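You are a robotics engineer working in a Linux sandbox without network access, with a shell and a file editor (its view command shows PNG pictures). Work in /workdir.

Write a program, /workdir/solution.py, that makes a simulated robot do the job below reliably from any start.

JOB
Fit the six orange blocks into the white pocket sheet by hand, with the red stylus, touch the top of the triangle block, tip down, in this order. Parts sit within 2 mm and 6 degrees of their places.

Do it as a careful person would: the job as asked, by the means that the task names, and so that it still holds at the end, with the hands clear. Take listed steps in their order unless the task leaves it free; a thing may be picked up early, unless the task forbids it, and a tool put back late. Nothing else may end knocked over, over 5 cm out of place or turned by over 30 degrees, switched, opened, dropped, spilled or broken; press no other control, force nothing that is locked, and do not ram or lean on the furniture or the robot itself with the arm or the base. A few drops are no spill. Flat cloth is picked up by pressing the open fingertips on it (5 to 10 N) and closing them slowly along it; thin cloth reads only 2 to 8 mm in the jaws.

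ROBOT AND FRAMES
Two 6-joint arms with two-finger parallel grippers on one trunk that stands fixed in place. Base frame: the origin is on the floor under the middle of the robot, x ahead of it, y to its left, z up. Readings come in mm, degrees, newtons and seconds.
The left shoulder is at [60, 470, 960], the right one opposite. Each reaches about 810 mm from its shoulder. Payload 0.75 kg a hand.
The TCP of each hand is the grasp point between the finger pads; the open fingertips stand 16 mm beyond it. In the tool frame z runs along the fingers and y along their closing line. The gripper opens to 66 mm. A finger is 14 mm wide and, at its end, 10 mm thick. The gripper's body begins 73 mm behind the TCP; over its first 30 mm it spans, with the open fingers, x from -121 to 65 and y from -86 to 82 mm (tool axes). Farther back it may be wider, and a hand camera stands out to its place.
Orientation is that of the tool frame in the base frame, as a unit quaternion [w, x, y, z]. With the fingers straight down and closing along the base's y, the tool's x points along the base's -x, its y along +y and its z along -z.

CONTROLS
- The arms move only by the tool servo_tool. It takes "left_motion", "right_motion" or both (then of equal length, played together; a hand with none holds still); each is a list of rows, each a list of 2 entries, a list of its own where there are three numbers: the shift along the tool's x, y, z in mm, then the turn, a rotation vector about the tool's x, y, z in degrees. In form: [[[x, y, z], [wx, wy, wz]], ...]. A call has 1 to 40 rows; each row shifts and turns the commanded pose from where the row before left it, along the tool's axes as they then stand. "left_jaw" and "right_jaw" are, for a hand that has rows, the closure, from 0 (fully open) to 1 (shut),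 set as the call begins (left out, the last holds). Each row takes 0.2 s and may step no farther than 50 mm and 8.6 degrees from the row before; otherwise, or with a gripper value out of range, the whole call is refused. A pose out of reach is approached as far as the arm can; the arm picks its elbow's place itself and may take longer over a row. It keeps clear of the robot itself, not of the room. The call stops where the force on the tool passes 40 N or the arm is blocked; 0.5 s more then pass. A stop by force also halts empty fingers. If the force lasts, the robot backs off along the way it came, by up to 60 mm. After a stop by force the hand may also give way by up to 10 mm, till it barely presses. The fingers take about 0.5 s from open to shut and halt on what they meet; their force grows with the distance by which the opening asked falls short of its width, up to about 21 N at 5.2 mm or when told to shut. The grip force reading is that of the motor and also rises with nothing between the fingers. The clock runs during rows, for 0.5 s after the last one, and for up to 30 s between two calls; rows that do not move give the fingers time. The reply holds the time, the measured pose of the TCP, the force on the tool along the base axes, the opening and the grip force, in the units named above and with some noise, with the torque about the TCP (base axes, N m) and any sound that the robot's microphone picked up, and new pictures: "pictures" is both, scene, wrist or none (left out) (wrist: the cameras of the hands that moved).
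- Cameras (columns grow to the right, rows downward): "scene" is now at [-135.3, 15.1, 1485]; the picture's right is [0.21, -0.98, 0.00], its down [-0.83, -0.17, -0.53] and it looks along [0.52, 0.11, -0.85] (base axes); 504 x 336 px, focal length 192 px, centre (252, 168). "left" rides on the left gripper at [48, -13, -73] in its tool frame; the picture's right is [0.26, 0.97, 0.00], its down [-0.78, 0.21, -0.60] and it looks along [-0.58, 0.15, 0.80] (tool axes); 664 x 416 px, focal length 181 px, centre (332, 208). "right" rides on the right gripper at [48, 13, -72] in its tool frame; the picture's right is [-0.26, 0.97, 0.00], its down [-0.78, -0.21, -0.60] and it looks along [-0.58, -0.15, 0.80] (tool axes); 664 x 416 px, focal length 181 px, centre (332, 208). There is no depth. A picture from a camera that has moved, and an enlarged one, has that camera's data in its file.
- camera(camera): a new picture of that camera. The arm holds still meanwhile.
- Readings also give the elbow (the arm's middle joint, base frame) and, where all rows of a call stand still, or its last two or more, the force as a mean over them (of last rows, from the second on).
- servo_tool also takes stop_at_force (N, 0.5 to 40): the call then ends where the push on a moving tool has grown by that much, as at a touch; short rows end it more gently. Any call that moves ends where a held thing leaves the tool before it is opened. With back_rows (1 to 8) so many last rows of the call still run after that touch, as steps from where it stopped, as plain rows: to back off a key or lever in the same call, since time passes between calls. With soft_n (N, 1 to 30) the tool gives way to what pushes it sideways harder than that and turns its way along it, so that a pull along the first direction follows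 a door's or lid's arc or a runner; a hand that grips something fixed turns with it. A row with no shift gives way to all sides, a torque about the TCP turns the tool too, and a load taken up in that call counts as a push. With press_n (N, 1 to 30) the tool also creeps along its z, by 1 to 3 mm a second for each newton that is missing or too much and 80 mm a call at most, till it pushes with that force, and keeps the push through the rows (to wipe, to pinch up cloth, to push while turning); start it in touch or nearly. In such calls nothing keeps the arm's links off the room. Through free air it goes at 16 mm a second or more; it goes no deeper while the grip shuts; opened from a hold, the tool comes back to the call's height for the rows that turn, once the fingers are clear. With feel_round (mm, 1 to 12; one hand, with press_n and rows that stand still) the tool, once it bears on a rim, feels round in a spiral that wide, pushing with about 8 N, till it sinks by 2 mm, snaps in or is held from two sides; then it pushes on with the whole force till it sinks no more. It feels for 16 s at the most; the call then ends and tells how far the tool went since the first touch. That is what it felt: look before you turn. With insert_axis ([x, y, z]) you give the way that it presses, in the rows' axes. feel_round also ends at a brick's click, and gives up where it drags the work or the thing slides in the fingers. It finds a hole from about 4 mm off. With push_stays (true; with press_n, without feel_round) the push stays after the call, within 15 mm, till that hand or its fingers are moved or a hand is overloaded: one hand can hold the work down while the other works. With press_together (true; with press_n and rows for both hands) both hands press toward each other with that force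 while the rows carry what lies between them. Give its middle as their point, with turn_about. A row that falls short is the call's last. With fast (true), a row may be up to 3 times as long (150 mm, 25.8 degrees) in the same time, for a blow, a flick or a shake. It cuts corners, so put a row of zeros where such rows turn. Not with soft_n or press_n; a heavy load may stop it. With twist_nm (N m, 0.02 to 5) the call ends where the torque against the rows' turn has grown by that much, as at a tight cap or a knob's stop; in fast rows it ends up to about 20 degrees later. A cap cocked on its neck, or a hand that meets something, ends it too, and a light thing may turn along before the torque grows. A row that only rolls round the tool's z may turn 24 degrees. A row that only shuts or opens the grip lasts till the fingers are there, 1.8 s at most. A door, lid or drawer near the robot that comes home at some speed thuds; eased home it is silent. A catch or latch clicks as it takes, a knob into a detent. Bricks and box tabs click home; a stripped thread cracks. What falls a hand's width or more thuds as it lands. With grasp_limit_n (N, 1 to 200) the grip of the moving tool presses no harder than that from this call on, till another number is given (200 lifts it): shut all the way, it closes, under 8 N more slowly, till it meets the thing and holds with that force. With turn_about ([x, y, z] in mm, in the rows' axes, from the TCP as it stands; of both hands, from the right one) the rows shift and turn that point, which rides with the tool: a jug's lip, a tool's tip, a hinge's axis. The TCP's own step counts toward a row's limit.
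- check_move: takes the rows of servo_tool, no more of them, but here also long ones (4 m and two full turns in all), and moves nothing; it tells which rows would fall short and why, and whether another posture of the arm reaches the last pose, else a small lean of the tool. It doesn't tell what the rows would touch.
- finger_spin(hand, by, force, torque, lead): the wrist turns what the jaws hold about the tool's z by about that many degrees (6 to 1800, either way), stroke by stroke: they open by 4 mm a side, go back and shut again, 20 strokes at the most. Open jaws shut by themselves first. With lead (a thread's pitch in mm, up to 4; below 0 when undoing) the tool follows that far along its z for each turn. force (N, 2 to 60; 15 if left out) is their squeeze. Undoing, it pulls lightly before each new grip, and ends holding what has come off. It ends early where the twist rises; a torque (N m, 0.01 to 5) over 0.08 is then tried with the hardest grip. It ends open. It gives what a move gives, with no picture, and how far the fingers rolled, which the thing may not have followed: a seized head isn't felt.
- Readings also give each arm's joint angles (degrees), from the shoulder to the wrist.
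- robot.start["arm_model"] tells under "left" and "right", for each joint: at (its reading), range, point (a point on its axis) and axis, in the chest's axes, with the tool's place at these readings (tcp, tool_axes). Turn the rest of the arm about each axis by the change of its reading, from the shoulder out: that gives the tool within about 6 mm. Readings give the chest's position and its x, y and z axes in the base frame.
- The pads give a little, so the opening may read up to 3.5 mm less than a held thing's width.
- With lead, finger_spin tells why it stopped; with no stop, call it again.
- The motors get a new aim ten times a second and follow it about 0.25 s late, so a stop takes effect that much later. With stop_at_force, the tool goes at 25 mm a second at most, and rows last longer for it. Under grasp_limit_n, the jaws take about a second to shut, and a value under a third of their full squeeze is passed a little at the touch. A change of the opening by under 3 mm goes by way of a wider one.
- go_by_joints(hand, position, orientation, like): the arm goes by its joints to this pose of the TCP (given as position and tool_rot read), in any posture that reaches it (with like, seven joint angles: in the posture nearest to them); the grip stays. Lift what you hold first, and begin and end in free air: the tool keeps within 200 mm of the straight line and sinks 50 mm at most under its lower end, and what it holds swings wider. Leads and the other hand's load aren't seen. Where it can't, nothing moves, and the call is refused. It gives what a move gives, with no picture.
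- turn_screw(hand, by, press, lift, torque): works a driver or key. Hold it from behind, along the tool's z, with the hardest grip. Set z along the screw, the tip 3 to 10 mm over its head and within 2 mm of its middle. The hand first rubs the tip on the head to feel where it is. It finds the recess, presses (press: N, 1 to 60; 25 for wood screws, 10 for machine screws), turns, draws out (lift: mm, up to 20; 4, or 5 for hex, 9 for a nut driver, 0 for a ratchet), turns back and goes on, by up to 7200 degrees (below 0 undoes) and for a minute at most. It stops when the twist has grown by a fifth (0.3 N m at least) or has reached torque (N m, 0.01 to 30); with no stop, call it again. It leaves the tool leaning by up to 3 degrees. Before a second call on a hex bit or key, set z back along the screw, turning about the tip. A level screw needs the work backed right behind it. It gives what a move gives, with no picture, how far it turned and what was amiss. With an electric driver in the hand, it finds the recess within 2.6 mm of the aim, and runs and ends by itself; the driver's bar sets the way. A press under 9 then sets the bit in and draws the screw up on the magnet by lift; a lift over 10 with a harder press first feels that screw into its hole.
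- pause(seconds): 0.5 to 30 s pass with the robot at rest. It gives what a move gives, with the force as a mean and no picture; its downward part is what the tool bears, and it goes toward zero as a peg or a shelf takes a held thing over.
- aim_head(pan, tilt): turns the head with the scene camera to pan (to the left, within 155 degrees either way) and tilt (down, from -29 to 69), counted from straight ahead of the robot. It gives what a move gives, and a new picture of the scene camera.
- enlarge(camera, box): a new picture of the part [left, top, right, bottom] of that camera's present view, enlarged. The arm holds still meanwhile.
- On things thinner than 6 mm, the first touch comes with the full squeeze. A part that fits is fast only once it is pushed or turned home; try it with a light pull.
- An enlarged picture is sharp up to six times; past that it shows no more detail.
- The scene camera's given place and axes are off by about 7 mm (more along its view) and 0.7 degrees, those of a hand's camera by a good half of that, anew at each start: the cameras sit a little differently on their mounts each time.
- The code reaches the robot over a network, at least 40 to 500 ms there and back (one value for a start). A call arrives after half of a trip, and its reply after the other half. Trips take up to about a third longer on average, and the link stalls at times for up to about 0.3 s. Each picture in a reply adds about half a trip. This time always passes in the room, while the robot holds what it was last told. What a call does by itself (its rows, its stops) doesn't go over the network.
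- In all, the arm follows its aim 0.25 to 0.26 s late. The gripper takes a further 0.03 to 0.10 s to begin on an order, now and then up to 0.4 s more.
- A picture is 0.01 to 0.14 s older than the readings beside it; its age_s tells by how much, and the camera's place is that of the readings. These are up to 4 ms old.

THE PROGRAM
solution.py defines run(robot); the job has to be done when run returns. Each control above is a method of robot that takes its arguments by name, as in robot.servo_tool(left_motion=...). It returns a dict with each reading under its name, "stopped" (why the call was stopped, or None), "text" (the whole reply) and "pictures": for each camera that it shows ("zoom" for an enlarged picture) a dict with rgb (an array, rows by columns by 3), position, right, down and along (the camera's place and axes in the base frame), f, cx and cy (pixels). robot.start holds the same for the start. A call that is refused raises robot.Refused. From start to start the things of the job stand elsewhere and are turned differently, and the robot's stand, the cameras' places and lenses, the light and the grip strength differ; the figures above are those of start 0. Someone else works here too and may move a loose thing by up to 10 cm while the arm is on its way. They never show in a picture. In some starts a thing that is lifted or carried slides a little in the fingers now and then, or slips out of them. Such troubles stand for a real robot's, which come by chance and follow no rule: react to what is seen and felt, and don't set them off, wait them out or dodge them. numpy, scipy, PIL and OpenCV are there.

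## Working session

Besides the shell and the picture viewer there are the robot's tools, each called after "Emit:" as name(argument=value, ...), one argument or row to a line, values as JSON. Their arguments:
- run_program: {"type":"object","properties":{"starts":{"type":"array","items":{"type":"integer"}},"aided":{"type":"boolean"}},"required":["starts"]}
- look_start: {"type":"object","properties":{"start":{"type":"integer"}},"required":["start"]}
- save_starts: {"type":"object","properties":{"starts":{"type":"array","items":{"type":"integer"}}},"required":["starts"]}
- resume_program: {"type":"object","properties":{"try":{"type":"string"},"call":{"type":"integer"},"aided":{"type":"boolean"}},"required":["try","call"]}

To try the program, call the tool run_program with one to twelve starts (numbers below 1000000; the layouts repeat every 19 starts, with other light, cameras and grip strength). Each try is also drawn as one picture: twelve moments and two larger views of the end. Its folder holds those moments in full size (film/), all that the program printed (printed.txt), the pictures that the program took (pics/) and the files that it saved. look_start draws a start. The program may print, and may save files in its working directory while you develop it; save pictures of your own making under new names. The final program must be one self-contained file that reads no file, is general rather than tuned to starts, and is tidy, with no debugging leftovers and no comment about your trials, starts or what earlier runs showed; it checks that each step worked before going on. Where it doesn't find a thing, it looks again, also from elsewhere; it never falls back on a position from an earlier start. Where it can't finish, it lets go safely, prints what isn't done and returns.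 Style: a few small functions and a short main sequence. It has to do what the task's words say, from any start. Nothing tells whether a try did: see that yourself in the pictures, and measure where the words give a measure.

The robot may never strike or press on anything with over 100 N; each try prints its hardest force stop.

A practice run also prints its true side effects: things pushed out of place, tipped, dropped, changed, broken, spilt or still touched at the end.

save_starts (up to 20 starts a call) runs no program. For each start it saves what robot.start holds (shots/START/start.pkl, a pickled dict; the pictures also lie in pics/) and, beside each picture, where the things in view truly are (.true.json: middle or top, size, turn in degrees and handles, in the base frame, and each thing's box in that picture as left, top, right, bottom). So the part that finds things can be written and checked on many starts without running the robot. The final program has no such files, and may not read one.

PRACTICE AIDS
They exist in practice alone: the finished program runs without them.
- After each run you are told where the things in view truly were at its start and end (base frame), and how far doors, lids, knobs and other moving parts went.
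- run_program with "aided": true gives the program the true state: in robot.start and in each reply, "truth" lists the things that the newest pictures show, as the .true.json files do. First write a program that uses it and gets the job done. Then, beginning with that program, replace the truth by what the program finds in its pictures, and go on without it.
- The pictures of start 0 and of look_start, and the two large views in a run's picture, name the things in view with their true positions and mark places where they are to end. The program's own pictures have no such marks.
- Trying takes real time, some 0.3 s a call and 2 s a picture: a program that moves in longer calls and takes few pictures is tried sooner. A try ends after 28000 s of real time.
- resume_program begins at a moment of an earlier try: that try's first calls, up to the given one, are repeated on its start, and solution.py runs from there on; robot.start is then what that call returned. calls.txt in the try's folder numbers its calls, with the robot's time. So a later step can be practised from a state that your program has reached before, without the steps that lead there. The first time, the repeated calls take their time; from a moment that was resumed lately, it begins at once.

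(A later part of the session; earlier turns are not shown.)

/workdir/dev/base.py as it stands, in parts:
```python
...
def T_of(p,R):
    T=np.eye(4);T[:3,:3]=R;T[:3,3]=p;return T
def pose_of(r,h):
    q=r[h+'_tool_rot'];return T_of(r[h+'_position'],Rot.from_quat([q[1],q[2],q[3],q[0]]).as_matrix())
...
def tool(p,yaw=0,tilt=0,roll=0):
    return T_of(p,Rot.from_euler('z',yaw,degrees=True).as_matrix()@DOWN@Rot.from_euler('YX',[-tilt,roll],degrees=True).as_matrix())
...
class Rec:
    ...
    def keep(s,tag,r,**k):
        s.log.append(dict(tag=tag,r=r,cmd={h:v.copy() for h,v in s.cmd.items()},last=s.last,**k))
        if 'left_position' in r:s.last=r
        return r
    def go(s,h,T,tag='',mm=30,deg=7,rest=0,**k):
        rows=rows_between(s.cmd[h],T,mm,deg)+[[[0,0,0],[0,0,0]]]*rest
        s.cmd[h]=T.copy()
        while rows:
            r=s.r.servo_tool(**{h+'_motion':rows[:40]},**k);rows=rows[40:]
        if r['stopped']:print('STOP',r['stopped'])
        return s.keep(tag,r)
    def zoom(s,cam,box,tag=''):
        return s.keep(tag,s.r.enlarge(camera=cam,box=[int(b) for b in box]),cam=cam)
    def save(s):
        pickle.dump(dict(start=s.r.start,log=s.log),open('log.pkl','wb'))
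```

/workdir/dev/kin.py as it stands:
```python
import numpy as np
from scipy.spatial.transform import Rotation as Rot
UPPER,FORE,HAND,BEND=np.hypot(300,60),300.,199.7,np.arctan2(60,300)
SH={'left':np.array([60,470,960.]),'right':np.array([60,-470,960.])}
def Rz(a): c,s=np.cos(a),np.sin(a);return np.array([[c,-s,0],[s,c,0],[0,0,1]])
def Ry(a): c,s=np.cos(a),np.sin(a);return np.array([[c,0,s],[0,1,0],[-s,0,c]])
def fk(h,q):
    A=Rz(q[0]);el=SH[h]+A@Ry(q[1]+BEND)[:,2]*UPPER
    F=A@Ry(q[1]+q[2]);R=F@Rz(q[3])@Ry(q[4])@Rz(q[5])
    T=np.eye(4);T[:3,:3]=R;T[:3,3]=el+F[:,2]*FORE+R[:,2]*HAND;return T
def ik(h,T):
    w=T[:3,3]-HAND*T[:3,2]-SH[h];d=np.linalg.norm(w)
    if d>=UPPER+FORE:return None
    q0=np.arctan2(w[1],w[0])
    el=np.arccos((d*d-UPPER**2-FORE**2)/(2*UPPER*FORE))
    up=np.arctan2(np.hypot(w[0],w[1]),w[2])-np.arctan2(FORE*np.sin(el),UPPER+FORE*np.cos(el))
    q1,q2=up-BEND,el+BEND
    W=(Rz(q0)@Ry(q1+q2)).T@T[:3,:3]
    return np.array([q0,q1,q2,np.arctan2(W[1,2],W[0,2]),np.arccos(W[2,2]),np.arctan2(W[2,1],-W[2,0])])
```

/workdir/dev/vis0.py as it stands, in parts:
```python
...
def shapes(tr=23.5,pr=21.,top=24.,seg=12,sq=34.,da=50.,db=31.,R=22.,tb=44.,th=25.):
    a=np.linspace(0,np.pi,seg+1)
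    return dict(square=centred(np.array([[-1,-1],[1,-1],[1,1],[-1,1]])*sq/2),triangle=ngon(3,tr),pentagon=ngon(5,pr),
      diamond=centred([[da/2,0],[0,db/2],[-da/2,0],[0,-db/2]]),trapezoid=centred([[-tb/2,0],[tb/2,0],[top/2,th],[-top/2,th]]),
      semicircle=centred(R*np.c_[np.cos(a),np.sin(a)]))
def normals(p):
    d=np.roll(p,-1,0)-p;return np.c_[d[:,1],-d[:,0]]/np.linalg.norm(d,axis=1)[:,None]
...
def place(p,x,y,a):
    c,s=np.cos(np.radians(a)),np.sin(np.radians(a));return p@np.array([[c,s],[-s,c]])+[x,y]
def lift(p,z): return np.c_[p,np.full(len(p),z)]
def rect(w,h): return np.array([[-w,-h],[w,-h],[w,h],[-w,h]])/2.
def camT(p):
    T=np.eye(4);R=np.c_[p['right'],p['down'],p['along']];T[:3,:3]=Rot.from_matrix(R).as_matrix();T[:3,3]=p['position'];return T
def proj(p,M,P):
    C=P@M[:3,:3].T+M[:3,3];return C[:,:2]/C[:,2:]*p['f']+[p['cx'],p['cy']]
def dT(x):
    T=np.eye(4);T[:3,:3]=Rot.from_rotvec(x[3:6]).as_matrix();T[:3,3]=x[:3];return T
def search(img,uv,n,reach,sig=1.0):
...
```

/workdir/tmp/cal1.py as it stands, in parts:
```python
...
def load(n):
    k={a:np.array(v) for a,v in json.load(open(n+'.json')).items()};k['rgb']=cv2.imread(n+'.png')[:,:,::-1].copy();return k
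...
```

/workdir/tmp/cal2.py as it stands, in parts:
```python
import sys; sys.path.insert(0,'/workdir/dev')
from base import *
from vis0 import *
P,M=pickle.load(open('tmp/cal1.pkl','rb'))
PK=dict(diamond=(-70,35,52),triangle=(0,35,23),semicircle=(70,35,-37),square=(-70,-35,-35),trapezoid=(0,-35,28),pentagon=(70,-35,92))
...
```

View /workdir/tmp/a.png

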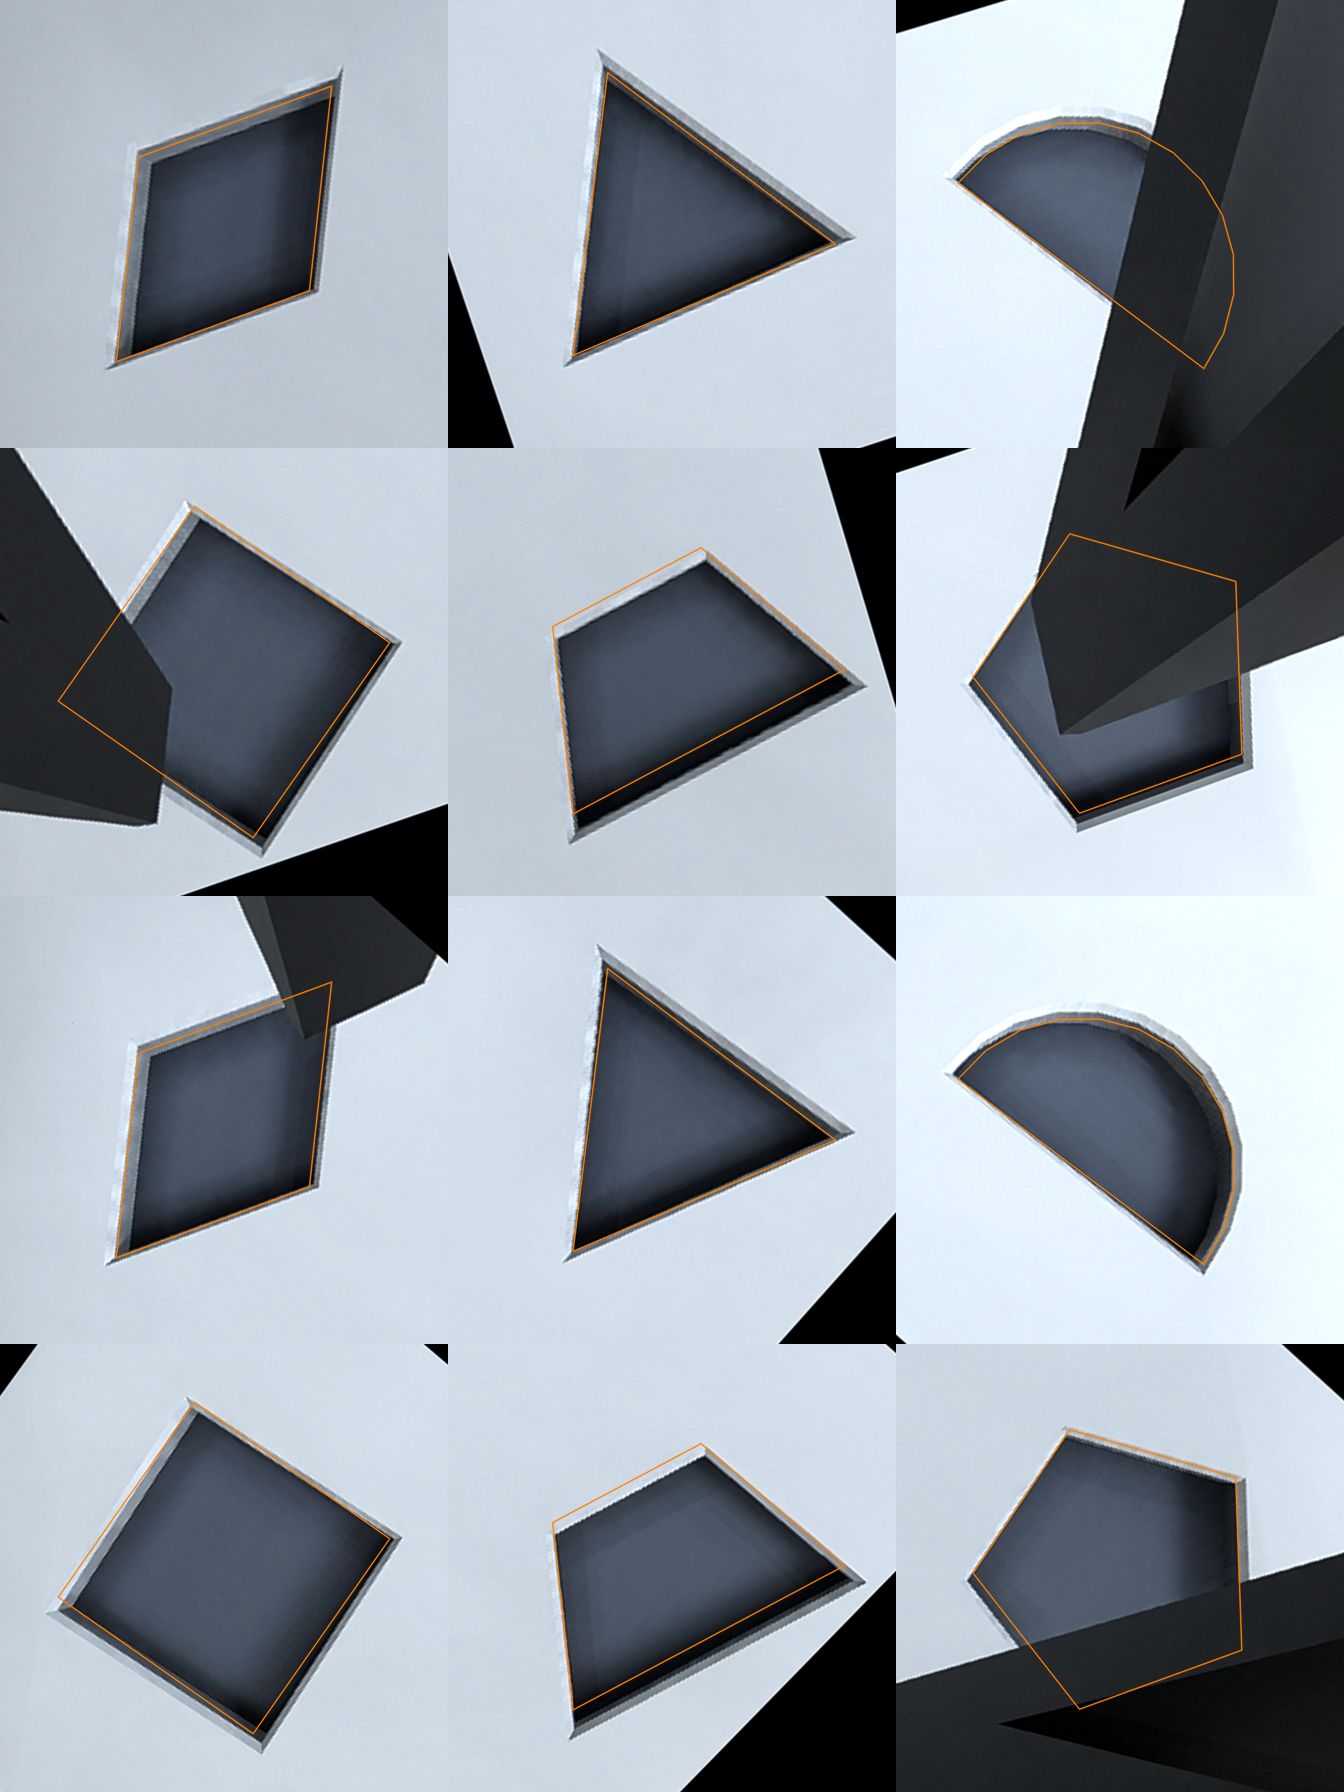

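```bash
cd /workdir; cat > tmp/cal3.py <<'EOF'
import sys; sys.path.insert(0,'/workdir/dev')
from base import *
from vis0 import *
from scipy.optimize import least_squares
np.set_printoptions(precision=2,suppress=True,linewidth=200)
P,M=pickle.load(open('tmp/cal1.pkl','rb'))
PK=dict(diamond=(-70,35,52),triangle=(0,35,23),semicircle=(70,35,-37),square=(-70,-35,-35),trapezoid=(0,-37,28),pentagon=(70,-36,92))
names=list(PK)
def samp(p,n):
    t=(np.arange(n)+1.5)/(n+2);q=np.roll(p,-1,0)
    return (p[:,None]+t[None,:,None]*(q-p)[:,None]).reshape(-1,2),np.repeat(normals(p),n,0)
def model(g,cam):
    c,ch,depth,tr,pr,top=g[18:24]
    S=shapes(tr=tr,pr=pr,top=top);A=[];N=[];K=[]
    for i,n in enumerate(names):
        a,nn=samp(place(S[n],*g[3*i:3*i+3]),12 if n!='semicircle' else 3)
        away=((a-cam[:2])*nn).sum(1)/cam[2]
        opts=np.array([(c+1,0),(c,-ch),(c,-depth)])
        k=(opts[None,:,0]+away[:,None]*opts[None,:,1]).argmin(1)
        A.append(np.c_[a+nn*opts[k,:1],opts[k,1]]);N.append(nn);K.append(k+3*i)
    for a in(-1,1):
        for b in(-1,1):
            q,nn=samp(rect(25.8,25.8)+[88*a,84*b],12);A.append(lift(q,0));N.append(nn);K.append(np.full(len(q),-1))
    q,nn=samp(rect(g[24],g[25]),30);A.append(lift(q,0));N.append(-nn);K.append(np.full(len(q),-2))
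    return np.vstack(A),np.vstack(N),np.concatenate(K)
g=np.r_[np.ravel(list(PK.values())),.4,1,6,23.5,21,24,212,202].astype(float)
grp={i:(0 if i<7 else 7 if i<14 else i) for i in range(16)};keys=[0,7,14,15]
for reach in (5,3,2,2,1.5,1.5):
    obs=[]
    for i,p in enumerate(P):
        Mi=M[grp[i]];A,N,K=model(g,np.linalg.inv(Mi)[:3,3])
        uv=proj(p,Mi,A);t=proj(p,Mi,A+.01*lift(np.c_[-N[:,1],N[:,0]],0))-uv;t/=np.linalg.norm(t,axis=1)[:,None];n=np.c_[-t[:,1],t[:,0]]
        o,s=search(np.log(p['rgb'].mean(2)+60)*130,uv,n,reach*(1.5 if p['f']>600 and i<14 else 1))
        obs.append((s>10,uv+o[:,None]*n,n,K))
    ng=len(g)
    def res(x):
        r=[]
        for i,p in enumerate(P):
            k=keys.index(grp[i]);ok,t,n,K=obs[i];Mi=M[grp[i]]@dT(x[ng+6*k:ng+6+6*k])
            A,N,K=model(x[:ng],np.linalg.inv(M[grp[i]])[:3,3])
            r.append((((proj(p,Mi,A)-t)*n).sum(1))[ok])
        return np.concatenate(r)
    o=least_squares(res,np.r_[g,np.zeros(24)],loss='cauchy',f_scale=.4,x_scale='jac',max_nfev=15);x=o.x
    g=x[:ng]
    for k,i in enumerate(keys):M[i]=M[i]@dT(x[ng+6*k:ng+6+6*k])
print(g[:18].reshape(6,3),'c,ch,depth,tr,pr,top,w,h',g[18:],np.median(abs(o.fun)),len(o.fun))
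K=np.concatenate([ob[3][ob[0]] for ob in obs])
for k in np.unique(K):print(k,(K==k).sum(),np.median(o.fun[K==k]).round(2),np.median(abs(o.fun[K==k])).round(2),end=' | ')
pickle.dump((P,{i:M[grp[i]] for i in range(16)},g),open('tmp/cal3.pkl','wb'))
# profiles across near-vertical viewed edges
S=shapes(tr=g[21],pr=g[22],top=g[23])
for nm,i in(('trapezoid',2),('triangle',5),('square',4)):
    j=names.index(nm);p=place(S[nm],*g[3*j:3*j+3]);a,nn=samp(p,12);cam=np.linalg.inv(M[grp[i]])[:3,3]
    for e in range(len(p)):
        s=np.arange(-2.5,2.6,.25);pts=a[e*12:e*12+12,None]+s[None,:,None]*nn[e*12]
        uv=proj(P[i],M[grp[i]],lift(pts.reshape(-1,2),0))-.5
        v=map_coordinates(P[i]['rgb'].mean(2),[uv[:,1],uv[:,0]],order=1).reshape(12,-1)
        print('\n',nm,e,'away %.2f'%((a[e*12+6]-cam[:2])@nn[e*12]/cam[2]),np.median(v,0).astype(int),end='')
EOF
python3 tmp/cal3.py
```

```text
[[-69.96  35.94  52.03]
 [  0.52  36.67  23.98]
 [ 69.85  35.76 -37.94]
 [-69.98 -36.02 -32.99]
 [  0.59 -37.12  27.93]
 [ 70.34 -36.    92.07]] c,ch,depth,tr,pr,top,w,h [  0.51   0.9    5.91  24.41  21.27  24.24 211.8  201.76] 0.17566943379001368 3480
-2 605 0.04 0.13 | -1 927 0.16 0.2 | 1 191 -0.1 0.23 | 2 176 -0.0 0.11 | 4 127 -0.09 0.21 | 5 251 -0.02 0.16 | 7 33 -0.09 0.13 | 8 135 -0.02 0.19 | 10 177 -0.01 0.2 | 11 128 0.04 0.16 | 13 61 0.08 0.13 | 14 377 -0.16 0.25 | 16 169 0.07 0.14 | 17 123 -0.2 0.27 | 
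 trapezoid 0 away 0.06 [ 19  17  15  13  12  12  11  10   8   5  17  54  90  96  93  97 146 161 158 158 158]
 trapezoid 1 away 0.04 [ 44  41  39  36  33  31  28  26  25  23  18  58 108 115 111 111 148 164 161 161 161]
 trapezoid 2 away 0.06 [ 51  51  50  48  47  46  46  44  43  41  35  81 140 158 154 153 155 158 158 158 157]
 trapezoid 3 away 0.11 [ 51  50  49  49  47  45  44  43  38  52 105 114 160 159 157 155 154 154 155 155 155]
 triangle 0 away 0.12 [ 51  49  48  46  45  44  43  41  37  71 119 137 174 177 176 175 170 167 167 167 167]
 triangle 1 away -0.25 [ 38  36  33  29  26  24  22  20  18  18  16  11  12  45  81  82 110 170 171 168 168]
 triangle 2 away 0.31 [ 46  49  49  48  51  95 128 130 126 126 141 169 171 169 170 169 169 169 169 169 169]
 square 0 away 0.29 [29 29 29 29 29 28 33 34 36 37 41 69 82 79 78 57 46 33 29 29 29]
 square 1 away -0.22 [ 35  34  34  33  32  30  29  27  25  23  19  13  25  77 101  95 134 165 162 161 161]
 square 2 away -0.13 [ 53  52  51  49  47  47  45  43  42  38  34  32  70 127 126 125 151 165 163 163 162]
 square 3 away 0.38 [ 38  34  33  45  63  66  64  64  63  62  76  97 102 100  99 100  99  95  94  95  76]
```

```bash
cd /workdir; cat > tmp/cal4.py <<'EOF'
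import sys; sys.path.insert(0,'/workdir/dev')
from base import *
from vis0 import *
np.set_printoptions(precision=2,suppress=True,linewidth=200)
P,M,g=pickle.load(open('tmp/cal3.pkl','rb'))
PK=dict(diamond=(-70,36,52),triangle=(0,36,24),semicircle=(70,36,-38),square=(-70,-36,-33),trapezoid=(0,-36,28),pentagon=(70,-36,92))
S=shapes(tr=g[21],pr=g[22],top=g[23],seg=24)
for j,nm in enumerate(PK):
    p=place(S[nm],*g[3*j:3*j+3]);N=normals(p);lines=[];allp=[]
    for e in range(len(p)):
        a,b=p[e],p[(e+1)%len(p)];t=np.linspace(.12,.88,25 if np.linalg.norm(a-b)>8 else 3);q=a+t[:,None]*(b-a);pts=[]
        for i in list(range(1,7))+list(range(8,14)):
            cam=np.linalg.inv(M[i])[:3,3];away=(q.mean(0)-cam[:2])@N[e]/cam[2]
            z=-1.1 if away<0 else -6
            A=lift(q+.5*N[e],z);uv=proj(P[i],M[i],A);d=proj(P[i],M[i],A+.01*np.r_[N[e],0])-uv;tt=proj(P[i],M[i],A+.01*np.r_[-N[e][1],N[e][0],0])-uv
            tt/=np.linalg.norm(tt,axis=1)[:,None];n=np.c_[-tt[:,1],tt[:,0]]
            o,s=search(np.log(P[i]['rgb'].mean(2)+60)*130,uv,n,3,.7)
            k=s>12;pts.append((q+(.5+o/((d*n).sum(1)*100))[:,None]*N[e])[k])
        pts=np.vstack(pts);x,y,an=PK[nm];loc=place(pts-[x,y],0,0,-an);allp.append(loc)
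        if len(t)>3:
            l=cv2.fitLine(loc.astype('f4'),cv2.DIST_WELSCH,0.2,.001,.001).ravel();n=np.array([l[1],-l[0]]);n*=np.sign(n@l[2:])
            lines.append(np.r_[n,n@l[2:]]);print(nm,e,len(loc),'normal %.1f dist %.2f'%(np.degrees(np.arctan2(n[1],n[0])),n@l[2:]))
    if nm!='semicircle':
        print('  pocket verts',[np.linalg.solve(np.array([a[:2],b[:2]]),[a[2],b[2]]).round(2).tolist() for a,b in zip(lines,np.roll(lines,-1,0))])
    else:
        A=np.vstack(allp[:-1]);x=np.linalg.lstsq(np.c_[2*A,np.ones(len(A))],(A**2).sum(1),rcond=None)[0];print('  circle',x[:2],np.sqrt(x[2]+x[0]**2+x[1]**2))
EOF
python3 tmp/cal4.py
cat > solution.py <<'EOF'
import sys; sys.path.insert(0,'/workdir/dev')
from base import *
def run(robot):
    R=Rec(robot)
    truth={t['name']:t for t in robot.start['truth']}
    def shoot(h,P,half,tag):
        cam=R.last['pictures'][h]
        d=np.array(P)-cam['position'];u,v=332+181.3*d@cam['right']/(d@cam['along']),208+181.3*d@cam['down']/(d@cam['along'])
        u=np.clip(u,half*1.6,664-half*1.6);v=np.clip(v,half,416-half)
        R.zoom(h,[u-half*1.6,v-half,u+half*1.6,v+half],tag)
    # fingertips at several openings
    R.go('left',tool((420,230,900),0,0),'tips',rest=3,pictures='wrist')
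    for jaw in (0,.25,.5,.75,1,0):
        R.go('left',R.cmd['left'],'jaw',rest=4,left_jaw=jaw,pictures='wrist')
        R.zoom('left',[230,110,430,235],'jawzoom')
    # pose error against posture
    for p,yaw,tilt in [((450,230,830),0,0),((450,230,830),-45,0),((450,230,830),-90,0),((450,200,830),-135,0),((450,200,830),-180,0),((450,200,880),-90,0),((450,230,830),45,0),((450,230,830),90,0),((480,130,830),-45,25),((420,130,830),0,25),((420,200,830),-45,-12),((400,260,830),-45,0),((480,130,830),-45,0)]:
        R.go('left',tool(p,yaw,tilt),'post',rest=3,pictures='wrist')
    R.go('left',tool((350,300,950),-45,0),'away')
    for n in ['triangle','diamond','semicircle','pentagon','square','trapezoid']:
        c=np.array(truth[n+' block']['centre'])
        for yaw in (45,100):
            tilt=0 if np.hypot(c[0]-60,c[1]+470)<590 else 20
            p=c+[0,0,75]-15*np.array([np.cos(np.radians(yaw)),np.sin(np.radians(yaw)),0])
            if n=='pentagon': p[2]+=20
            R.go('right',tool(p,yaw if tilt==0 else (yaw+45)/2,tilt),'blk',rest=3,pictures='wrist')
            shoot('right',c,48,n)
    R.go('right',tool((400,-150,880),60,30),'side',rest=3,pictures='wrist')
    shoot('right',(547,34,808),60,'stylus')
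    R.save()
EOF
```

```text
diamond 0 88 normal 58.1 dist 13.65
diamond 1 100 normal 121.8 dist 13.68
diamond 2 110 normal -121.9 dist 13.65
diamond 3 93 normal -58.1 dist 13.61
  pocket verts [[-0.019999999552965164, 16.09000015258789], [-25.889999389648438, 0.029999999329447746], [-0.029999999329447746, -16.049999237060547], [25.809999465942383, 0.019999999552965164]]
triangle 0 157 normal 150.0 dist 12.25
triangle 1 164 normal -90.0 dist 12.24
triangle 2 169 normal 30.0 dist 13.58
  pocket verts [[-21.219999313354492, -12.229999542236328], [22.760000228881836, -12.25], [0.7799999713897705, 25.81999969482422]]
semicircle 24 86 normal -90.0 dist 9.99
  circle [ 0.01 -9.51] 22.343831407483396
square 0 49 normal -89.9 dist 17.50
square 1 94 normal -0.0 dist 17.43
square 2 100 normal 89.9 dist 17.46
square 3 70 normal -179.9 dist 17.47
  pocket verts [[17.420000076293945, -17.479999542236328], [17.440000534057617, 17.440000534057617], [-17.479999542236328, 17.479999542236328], [-17.450000762939453, -17.530000686645508]]
trapezoid 0 136 normal -90.1 dist 13.18
trapezoid 1 146 normal 21.6 dist 16.35
trapezoid 2 152 normal 90.0 dist 13.03
trapezoid 3 138 normal 158.3 dist 16.32
  pocket verts [[22.829999923706055, -13.210000038146973], [12.430000305175781, 13.020000457763672], [-12.369999885559082, 13.039999961853027], [-22.809999465942383, -13.15999984741211]]
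pentagon 0 57 normal 126.3 dist 17.41
pentagon 1 25 normal -162.1 dist 18.46Traceback (most recent call last):
  File "/workdir/tmp/cal4.py", line 21, in <module>
    l=cv2.fitLine(loc.astype('f4'),cv2.DIST_WELSCH,0.2,.001,.001).ravel();n=np.array([l[1],-l[0]]);n*=np.sign(n@l[2:])
      ~~~~~~~~~~~^^^^^^^^^^^^^^^^^^^^^^^^^^^^^^^^^^^^^^^^^^^^^^^^
cv2.error: OpenCV(4.12.0) /io/opencv/modules/imgproc/src/linefit.cpp:50: error: (-215:Assertion failed) count > 0 in function 'fitLine2D_wods'
```

Emit:
run_program(
  starts=[0],
  aided=true,
)

```text
start 0: the program ran to its end; ended at 105 s after 53 calls; force stops 0; side effects: none; picture: runs/005_start0/film.png
truly, at the start (base frame, mm): square block middle [512.0, -98.0, 759.0], turned -34.0 degrees; triangle block middle [382.0, -107.0, 763.0], turned -105.0 degrees; semicircle block middle [393.0, 22.0, 763.0], turned -85.0 degrees; pentagon block middle [463.0, 13.0, 763.0], turned -102.0 degrees; diamond block middle [384.0, -42.0, 763.0], turned -13.0 degrees; trapezoid block middle [466.0, -209.0, 759.0], turned 134.0 degrees; red stylus middle [547.0, 34.0, 808.0], turned -83.0 degrees; pocket sheet middle [455.0, 195.0, 756.0], turned -90.0 degrees; carrying handle middle [619.0, 165.0, 789.0], turned to -0.0 degrees (shut 0.0, open 90.0); stylus stand middle [547.0, 34.0, 772.0], turned -83.0 degrees; block tray middle [418.0, -46.0, 754.0], turned -97.0 degrees; left latch lever middle [621.0, 325.0, 822.0], turned to -0.0 degrees (shut 0.0, open 110.0); left latch loop middle [621.0, 325.0, 809.0], turned to 0.0 degrees (shut 0.0, open 170.0); right latch lever middle [621.0, 5.0, 822.0], turned to -0.0 degrees (shut 0.0, open 110.0); right latch loop middle [621.0, 5.0, 809.0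], turned to 0.0 degrees (shut 0.0, open 170.0); power switch middle [623.0, -73.0, 805.0], turned to 12.0 degrees (shut -12.0, open 12.0)
truly, at the end (base frame, mm): square block middle [512.0, -98.0, 759.0], turned -34.0 degrees; triangle block middle [382.0, -107.0, 763.0], turned -105.0 degrees; semicircle block middle [393.0, 22.0, 763.0], turned -85.0 degrees; pentagon block middle [463.0, 13.0, 763.0], turned -102.0 degrees; diamond block middle [436.0, -19.0, 763.0], turned -16.0 degrees; trapezoid block middle [466.0, -209.0, 759.0], turned 134.0 degrees; red stylus middle [547.0, 34.0, 808.0], turned -83.0 degrees; block tray middle [418.0, -46.0, 754.0], turned -97.0 degrees; pocket sheet middle [455.0, 195.0, 756.0], turned -90.0 degrees; power switch middle [623.0, -73.0, 805.0], turned to 12.0 degrees (shut -12.0, open 12.0); stylus stand middle [547.0, 34.0, 772.0], turned -83.0 degrees; right latch lever middle [621.0, 5.0, 822.0], turned to -0.0 degrees (shut 0.0, open 110.0); right latch loop middle [621.0, 5.0, 809.0], turned to 0.0 degrees (shut 0.0, open 170.0); stop button rim middle [689.0, -96.0, 854.0], turned to -0.0 degrees (shut 0.0, open 50.0); emergency stop button middle [689.0, -96.0, 854.0], slid to -0.0 (shut 0.0, open 4.0); left latch lever middle [621.0, 325.0, 822.0], turned to -0.0 degrees (shut 0.0, open 110.0)
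truly, parts that move: carrying handle turns from 0 (shut) to 90 (open) degrees: -0 at the start, -0 to -0 on the way, -0 at the end; left latch lever turns from 0 (shut) to 110 (open) degrees: -0 at the start, -0 to -0 on the way, -0 at the end; left latch loop turns from 0 (shut) to 170 (open) degrees: 0 at the start, 0 to 0 on the way, 0 at the end; right latch lever turns from 0 (shut) to 110 (open) degrees: -0 at the start, -0 to -0 on the way, -0 at the end; right latch loop turns from 0 (shut) to 170 (open) degrees: 0 at the start, 0 to 0 on the way, 0 at the end; power switch turns from -12 (shut) to 12 (open) degrees: 12 at the start, 12 to 12 on the way, 12 at the end; emergency stop button slides from 0 (shut) to 4 (open) mm: -0 at the start, -0 to -0 on the way, -0 at the end; stop button rim turns from 0 (shut) to 50 (open) degrees: -0 at the start, -0 to -0 on the way, -0 at the end
```

```bash
cd /workdir
cat > tmp/v.py <<'EOF'
import pickle,cv2,numpy as np
L=pickle.load(open('runs/005_start0/log.pkl','rb'))['log']
ims=[e['r']['pictures']['zoom']['rgb'] for e in L if e['tag'] in ['triangle','diamond','semicircle','pentagon','square','trapezoid','stylus','jawzoom']]
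print([ (e['r']['left_finger_gap']) for e in L if e['tag']=='jaw'])
sel=[ims[i] for i in (0,2,4,6,8,10,12,14,16,17,13,18)]
sel=[cv2.resize(i,None,fx=.75,fy=.75,interpolation=cv2.INTER_AREA) for i in sel]
cv2.imwrite('tmp/a.png',np.vstack([np.hstack(sel[i*3:i*3+3]) for i in range(4)])[:,:,::-1])
EOF
python3 tmp/v.py
```

```text
[66.1, 49.8, 33.0, 15.9, 0.1, 65.8]
```

View /workdir/tmp/a.png

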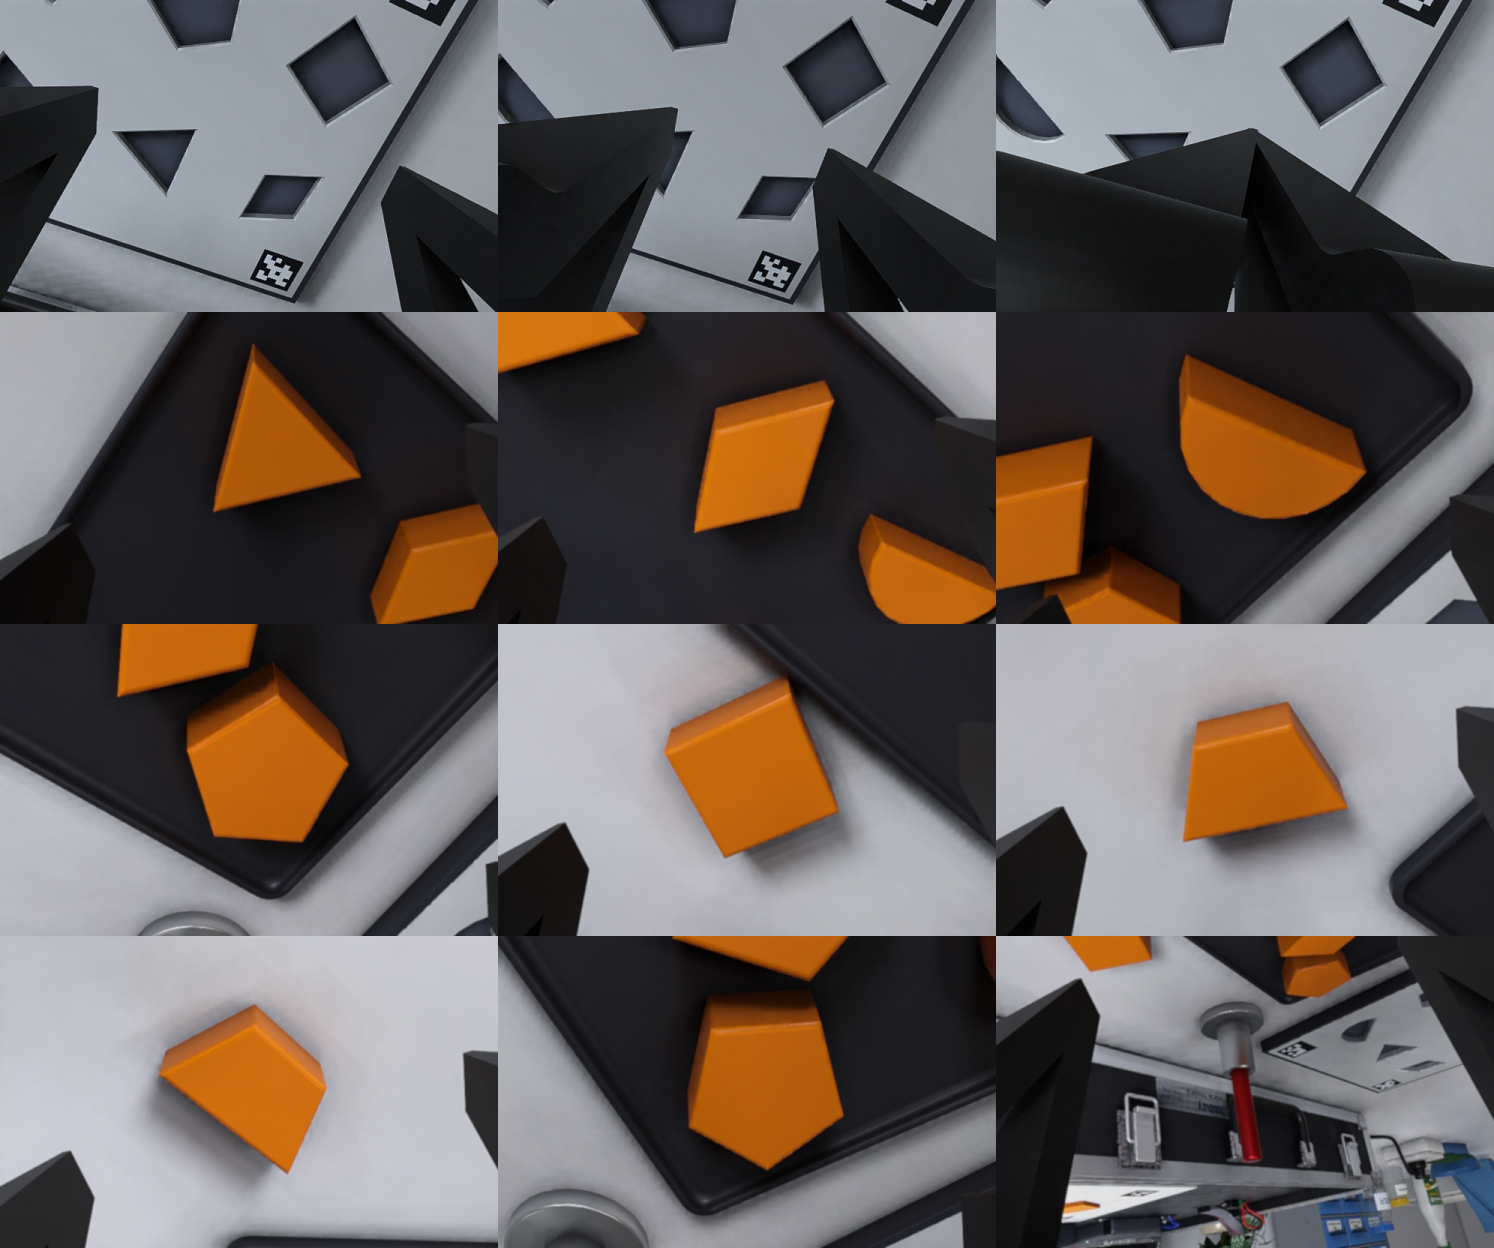

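```bash
cd /workdir; cat > tmp/an5.py <<'EOF'
import sys; sys.path.insert(0,'/workdir/dev')
from base import *
from vis0 import *
from kin import *
from scipy.optimize import least_squares
np.set_printoptions(precision=2,suppress=True,linewidth=200)
PK=dict(diamond=(-70,36,52),triangle=(.52,36.67,24),semicircle=(69.85,35.76,-38),square=(-70,-36,-33),trapezoid=(.59,-37.12,28),pentagon=(70.34,-36,92))
SHP=shapes(tr=24.4,pr=21.27,top=24.2)
def samp(p,step=2.5):
    A=[];N=[]
    for a,b,n in zip(p,np.roll(p,-1,0),normals(p)):
        k=max(1,int(np.linalg.norm(b-a)/step)-1);A.append(a+((np.arange(k)+1)/(k+1))[:,None]*(b-a));N.append(np.tile(n,(k,1)))
    return np.vstack(A),np.vstack(N)
def model(cam):
    A=[];N=[]
    for n in PK:
        a,nn=samp(place(SHP[n],*PK[n]));away=((a-cam[:2])*nn).sum(1)/cam[2]
        opts=np.array([(1.6,0),(.5,-1),(.5,-6)]);k=(opts[None,:,0]+away[:,None]*opts[None,:,1]).argmin(1)
        A.append(np.c_[a+nn*opts[k,:1],opts[k,1]]);N.append(nn)
    for a in(-1,1):
        for b in(-1,1):
            q,nn=samp(rect(25.8,25.8)+[88*a,84*b]);A.append(lift(q,0));N.append(nn)
    q,nn=samp(rect(211.8,201.8),4);A.append(lift(q,0));N.append(-nn)
    return np.vstack(A),np.vstack(N)
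def fit(p,M,reaches=(6,4,3,2,1.5)):
    img=np.log(p['rgb'].mean(2)+60)*130
    for reach in reaches:
        A,N=model(np.linalg.inv(M)[:3,3]);k=(A@M[2,:3]+M[2,3])>20;A,N=A[k],N[k]
        uv=proj(p,M,A);t=proj(p,M,A+.01*lift(np.c_[-N[:,1],N[:,0]],0))-uv;t/=np.linalg.norm(t,axis=1)[:,None];n=np.c_[-t[:,1],t[:,0]]
        o,s=search(img,uv,n,reach);k=s>8;tg=(uv+o[:,None]*n)[k]
        r=least_squares(lambda x:((proj(p,M@dT(x),A[k])-tg)*n[k]).sum(1),np.zeros(6),loss='cauchy',f_scale=reach/5,x_scale='jac',max_nfev=10);M=M@dT(r.x)
    return M,(abs(r.fun)<.6).sum(),len(A)
S=T_of([455,195,762],Rot.from_euler('z',-90,degrees=True).as_matrix())
if __name__=='__main__':
  L=pickle.load(open('runs/005_start0/log.pkl','rb'))['log'];out=[]
  rng=np.random.default_rng(0)
  for e in L:
    if e['tag'] not in('post','tips'):continue
    p=e['r']['pictures']['left'];T=pose_of(e['r'],'left');C=camT(p);best=None
    for it in range(25):
        x=np.r_[[4,0,3]+rng.normal(0,4,3),np.radians([-1.5,.5,5]+rng.normal(0,1.2,3))]
        C1=T_of(C[:3,3]+x[:3],Rot.from_rotvec(x[3:]).as_matrix()@C[:3,:3])
        M,n,m=fit(p,np.linalg.inv(C1)@S)
        if best is None or n>best[1]:best=(M,n,m)
    Ct=S@np.linalg.inv(best[0]);Tt=Ct@np.linalg.inv(C)@T
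    q=ik('left',T);out.append((T,C,Ct))
    print(best[1:],T[:3,3],'dp',Tt[:3,3]-T[:3,3],'dr',np.degrees(Rot.from_matrix(Tt[:3,:3]@T[:3,:3].T).as_rotvec()),'q',np.degrees(q).round(),'dq',np.degrees(ik('left',Tt)-q))
  pickle.dump(out,open('tmp/post.pkl','wb'))
EOF
time python3 tmp/an5.py
```

```text
(np.int64(424), 592) [420.5 228.  906.5] dp [2.32 3.05 3.29] dr [-2.95  0.75  6.03] q [-34.  19.  94.  -0.  66. -34.] dq [ 1.79 -0.85  0.72 -3.08 -0.92 -3.01]
(np.int64(346), 592) [446.6 228.9 832.7] dp [3.31 2.86 3.96] dr [-2.57  0.74  6.42] q [-32.  30.  92.  -0.  59. -32.] dq [ 1.65 -0.63  0.3  -3.03 -0.44 -3.18]
(np.int64(349), 592) [449.1 227.5 832.3] dp [ 4.66 -0.07  3.93] dr [-2.83  0.88  6.38] q [-32.  30.  92.  -0.  58.  13.] dq [ 1.51 -0.21 -0.44 -3.33 -0.15 -3.13]
(np.int64(355), 592) [448.6 228.4 832.2] dp [ 3.18 -3.48  4.36] dr [-2.75  1.17  6.37] q [-32.  30.  91.  -0.  59.  58.] dq [ 1.11 -0.01 -0.89 -3.44  0.37 -3.49]
(np.int64(333), 592) [450.3 202.4 832.3] dp [-0.24 -4.21  4.42] dr [-2.71  1.46  6.35] q [-34.  33.  87.  -0.  60. 100.] dq [ 0.84 -0.32 -0.32 -3.48  0.22 -3.82]
(np.int64(296), 592) [450.9 201.7 832.2] dp [-3.29 -2.79  4.56] dr [-2.59  1.53  6.33] q [-34.  33.  87.  -0.  60. 145.] dq [ 0.75 -0.82  0.55 -3.42 -0.04 -3.9 ]
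(np.int64(366), 592) [447.7 202.2 869.2] dp [ 2.96 -3.38  4.07] dr [-2.92  1.28  6.  ] q [-34.  30.  84.  -0.  67.  56.] dq [ 1.22  0.01 -0.79 -3.48  0.1  -3.41]
(np.int64(354), 592) [451.4 227.  834.6] dp [0.85 4.39 3.82] dr [-2.39  0.9   6.4 ] q [-32.  30.  91.  -0.  58. -76.] dq [ 1.59 -0.95  0.89 -2.89 -0.48 -3.31]
(np.int64(258), 592) [450.6 227.7 833. ] dp [-2.49  3.49  4.09] dr [-2.27  1.12  6.35] q [ -32.   30.   91.   -0.   58. -121.] dq [ 1.3  -1.23  1.33 -2.94 -0.4  -3.51]
(np.int64(213), 473) [477.  129.3 831.8] dp [6.47 4.62 6.49] dr [-3.66  2.17  6.13] q [-38.  32.  93.  -6.  31.  11.] dq [ 1.5  -0.61  0.03 -3.7  -0.1  -2.8 ]
(np.int64(373), 592) [420.7 132.4 823.6] dp [1.39 7.11 2.25] dr [-3.31  1.07  6.2 ] q [-51.  30.  98.  30.  41. -72.] dq [ 1.25 -0.98  0.89 -2.22 -0.51 -4.14]
(np.int64(382), 592) [418.1 198.4 831.8] dp [ 3.81 -1.52  2.67] dr [-2.16  0.5   6.13] q [-38.  36.  82.   2.  74.   6.] dq [ 1.42 -0.15 -0.44 -3.03 -0.32 -3.37]
(np.int64(351), 592) [400.1 257.5 826.9] dp [ 4.27 -0.69  3.51] dr [-2.46  0.39  6.71] q [-32.  22. 107.  -0.  51.  13.] dq [ 1.36 -0.36 -0.2  -2.95 -0.46 -3.5 ]
(np.int64(308), 592) [481.3 129.1 830.5] dp [ 4.84 -0.31  4.21] dr [-2.63  1.46  5.83] q [-39.  46.  63.  -0.  71.   6.] dq [ 1.37  0.11 -0.99 -3.1   0.3  -3.51]
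real	0m43.689s
user	0m42.459s
sys	0m1.195s
```

```bash
cd /workdir
cat > solution.py <<'EOF'
import sys; sys.path.insert(0,'/workdir/dev')
from base import *
def run(robot):
    R=Rec(robot)
    def shoot(h,P,half,tag,size=(664,416)):
        cam=R.last['pictures'][h]
        d=np.array(P)-cam['position'];u,v=size[0]/2+cam['f']*d@cam['right']/(d@cam['along']),size[1]/2+cam['f']*d@cam['down']/(d@cam['along'])
        u=np.clip(u,half*1.6,size[0]-half*1.6);v=np.clip(v,half,size[1]-half)
        R.zoom(h,[u-half*1.6,v-half,u+half*1.6,v+half],tag)
    R.go('right',tool((300,-300,1000),45,0),'away')
    R.go('left',tool((400,430,880),0,0),'tips',rest=3,pictures='wrist')
    for jaw in (0,.3,.6,.9):
        R.go('left',R.cmd['left'],'jaw',rest=4,left_jaw=jaw,pictures='wrist')
        T=pose_of(R.last,'left');g=R.last['left_finger_gap']
        for s in(-1,1): shoot('left',(T@[0,s*g/2,8,1])[:3],35,'tip')
    R.go('left',tool((350,200,1000),-60,0),'x',left_jaw=0)
    for roll in (0,90):
        T=tool((380,60,1080),-90,90)@T_of([0,0,0],Rot.from_euler('z',roll,degrees=True).as_matrix())
        R.go('left',T,'show',rest=2)
        R.keep('head',robot.aim_head(pan=12,tilt=40))
        shoot('scene',(T@[0,0,-70,1])[:3],60,'body',(504,336))
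        shoot('scene',(T@[0,0,-15,1])[:3],28,'fing',(504,336))
    R.save()
EOF
```

```text
(no output)
```

Emit:
run_program(
  starts=[0],
)

```text
start 0: the program ran to its end; ended at 31 s after 23 calls; force stops 0; side effects: none; picture: runs/006_start0/film.png
truly, at the start (base frame, mm): square block middle [512.0, -98.0, 759.0], turned -34.0 degrees; triangle block middle [382.0, -107.0, 763.0], turned -105.0 degrees; semicircle block middle [393.0, 22.0, 763.0], turned -85.0 degrees; pentagon block middle [463.0, 13.0, 763.0], turned -102.0 degrees; diamond block middle [384.0, -42.0, 763.0], turned -13.0 degrees; trapezoid block middle [466.0, -209.0, 759.0], turned 134.0 degrees; red stylus middle [547.0, 34.0, 808.0], turned -83.0 degrees; pocket sheet middle [455.0, 195.0, 756.0], turned -90.0 degrees; carrying handle middle [619.0, 165.0, 789.0], turned to -0.0 degrees (shut 0.0, open 90.0); stylus stand middle [547.0, 34.0, 772.0], turned -83.0 degrees; block tray middle [418.0, -46.0, 754.0], turned -97.0 degrees; left latch lever middle [621.0, 325.0, 822.0], turned to -0.0 degrees (shut 0.0, open 110.0); left latch loop middle [621.0, 325.0, 809.0], turned to 0.0 degrees (shut 0.0, open 170.0); right latch lever middle [621.0, 5.0, 822.0], turned to -0.0 degrees (shut 0.0, open 110.0); right latch loop middle [621.0, 5.0, 809.0], turned to 0.0 degrees (shut 0.0, open 170.0); power switch middle [623.0, -73.0, 805.0], turned to 12.0 degrees (shut -12.0, open 12.0)
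truly, at the end (base frame, mm): square block middle [512.0, -98.0, 759.0], turned -34.0 degrees; triangle block middle [382.0, -107.0, 763.0], turned -105.0 degrees; semicircle block middle [393.0, 22.0, 763.0], turned -85.0 degrees; pentagon block middle [463.0, 13.0, 763.0], turned -102.0 degrees; diamond block middle [384.0, -42.0, 763.0], turned -13.0 degrees; trapezoid block middle [466.0, -209.0, 759.0], turned 134.0 degrees; red stylus middle [547.0, 34.0, 808.0], turned -83.0 degrees; block tray middle [418.0, -46.0, 754.0], turned -97.0 degrees; right latch lever middle [621.0, 5.0, 822.0], turned to -0.0 degrees (shut 0.0, open 110.0); pocket sheet middle [455.0, 195.0, 756.0], turned -90.0 degrees; stylus stand middle [547.0, 34.0, 772.0], turned -83.0 degrees; right latch loop middle [621.0, 5.0, 809.0], turned to 0.0 degrees (shut 0.0, open 170.0); carrying handle middle [619.0, 165.0, 789.0], turned to -0.0 degrees (shut 0.0, open 90.0); power switch middle [623.0, -73.0, 805.0], turned to 12.0 degrees (shut -12.0, open 12.0); stop button rim middle [689.0, -96.0, 854.0], turned to -0.0 degrees (shut 0.0, open 50.0); emergency stop button middle [689.0, -96.0, 854.0], slid to -0.0 (shut 0.0, open 4.0)
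truly, parts that move: carrying handle turns from 0 (shut) to 90 (open) degrees: -0 at the start, -0 to -0 on the way, -0 at the end; left latch lever turns from 0 (shut) to 110 (open) degrees: -0 at the start, -0 to -0 on the way, -0 at the end; left latch loop turns from 0 (shut) to 170 (open) degrees: 0 at the start, 0 to 0 on the way, 0 at the end; right latch lever turns from 0 (shut) to 110 (open) degrees: -0 at the start, -0 to -0 on the way, -0 at the end; right latch loop turns from 0 (shut) to 170 (open) degrees: 0 at the start, 0 to 0 on the way, 0 at the end; power switch turns from -12 (shut) to 12 (open) degrees: 12 at the start, 12 to 12 on the way, 12 at the end; capture key slides from 0 (shut) to 3 (open) mm: -0 at the start, -0 to -0 on the way, -0 at the end; stop button rim turns from 0 (shut) to 50 (open) degrees: -0 at the start, -0 to -0 on the way, -0 at the end
```

```bash
cd /workdir; cat > tmp/v.py <<'EOF'
import pickle,cv2,numpy as np,sys
sys.path.insert(0,'dev');from base import *;from vis0 import *
L=pickle.load(open('runs/006_start0/log.pkl','rb'))['log']
def gam(i):return (255*(i/255.)**.55).astype('u1')
ims=[gam(e['r']['pictures']['zoom']['rgb']) for e in L if e['tag'] in ['tip']]
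b=[]
for e in L:
    if e['tag'] in('body','fing'):
        p=e['r']['pictures']['zoom'];im=gam(p['rgb']).copy();T=pose_of(e['last'],'left');M=np.linalg.inv(camT(p))@T
        for z in range(-200,21,20):
            for v in range(-120,121,20):
                for P,c in(([v,0,z],(255,0,0)),([0,v,z],(0,255,0))):
                    u=proj(p,M,np.array([P],float))[0];cv2.circle(im,tuple(np.int32(u)),2 if z==0 else 1,c,-1)
        b.append(cv2.resize(im,(664,443)))
cv2.imwrite('tmp/a.png',np.vstack([np.hstack(ims[0:2]),np.hstack(b[:2]),np.hstack(b[2:])])[:,:,::-1])
EOF
python3 tmp/v.py
```

```text
(no output)
```

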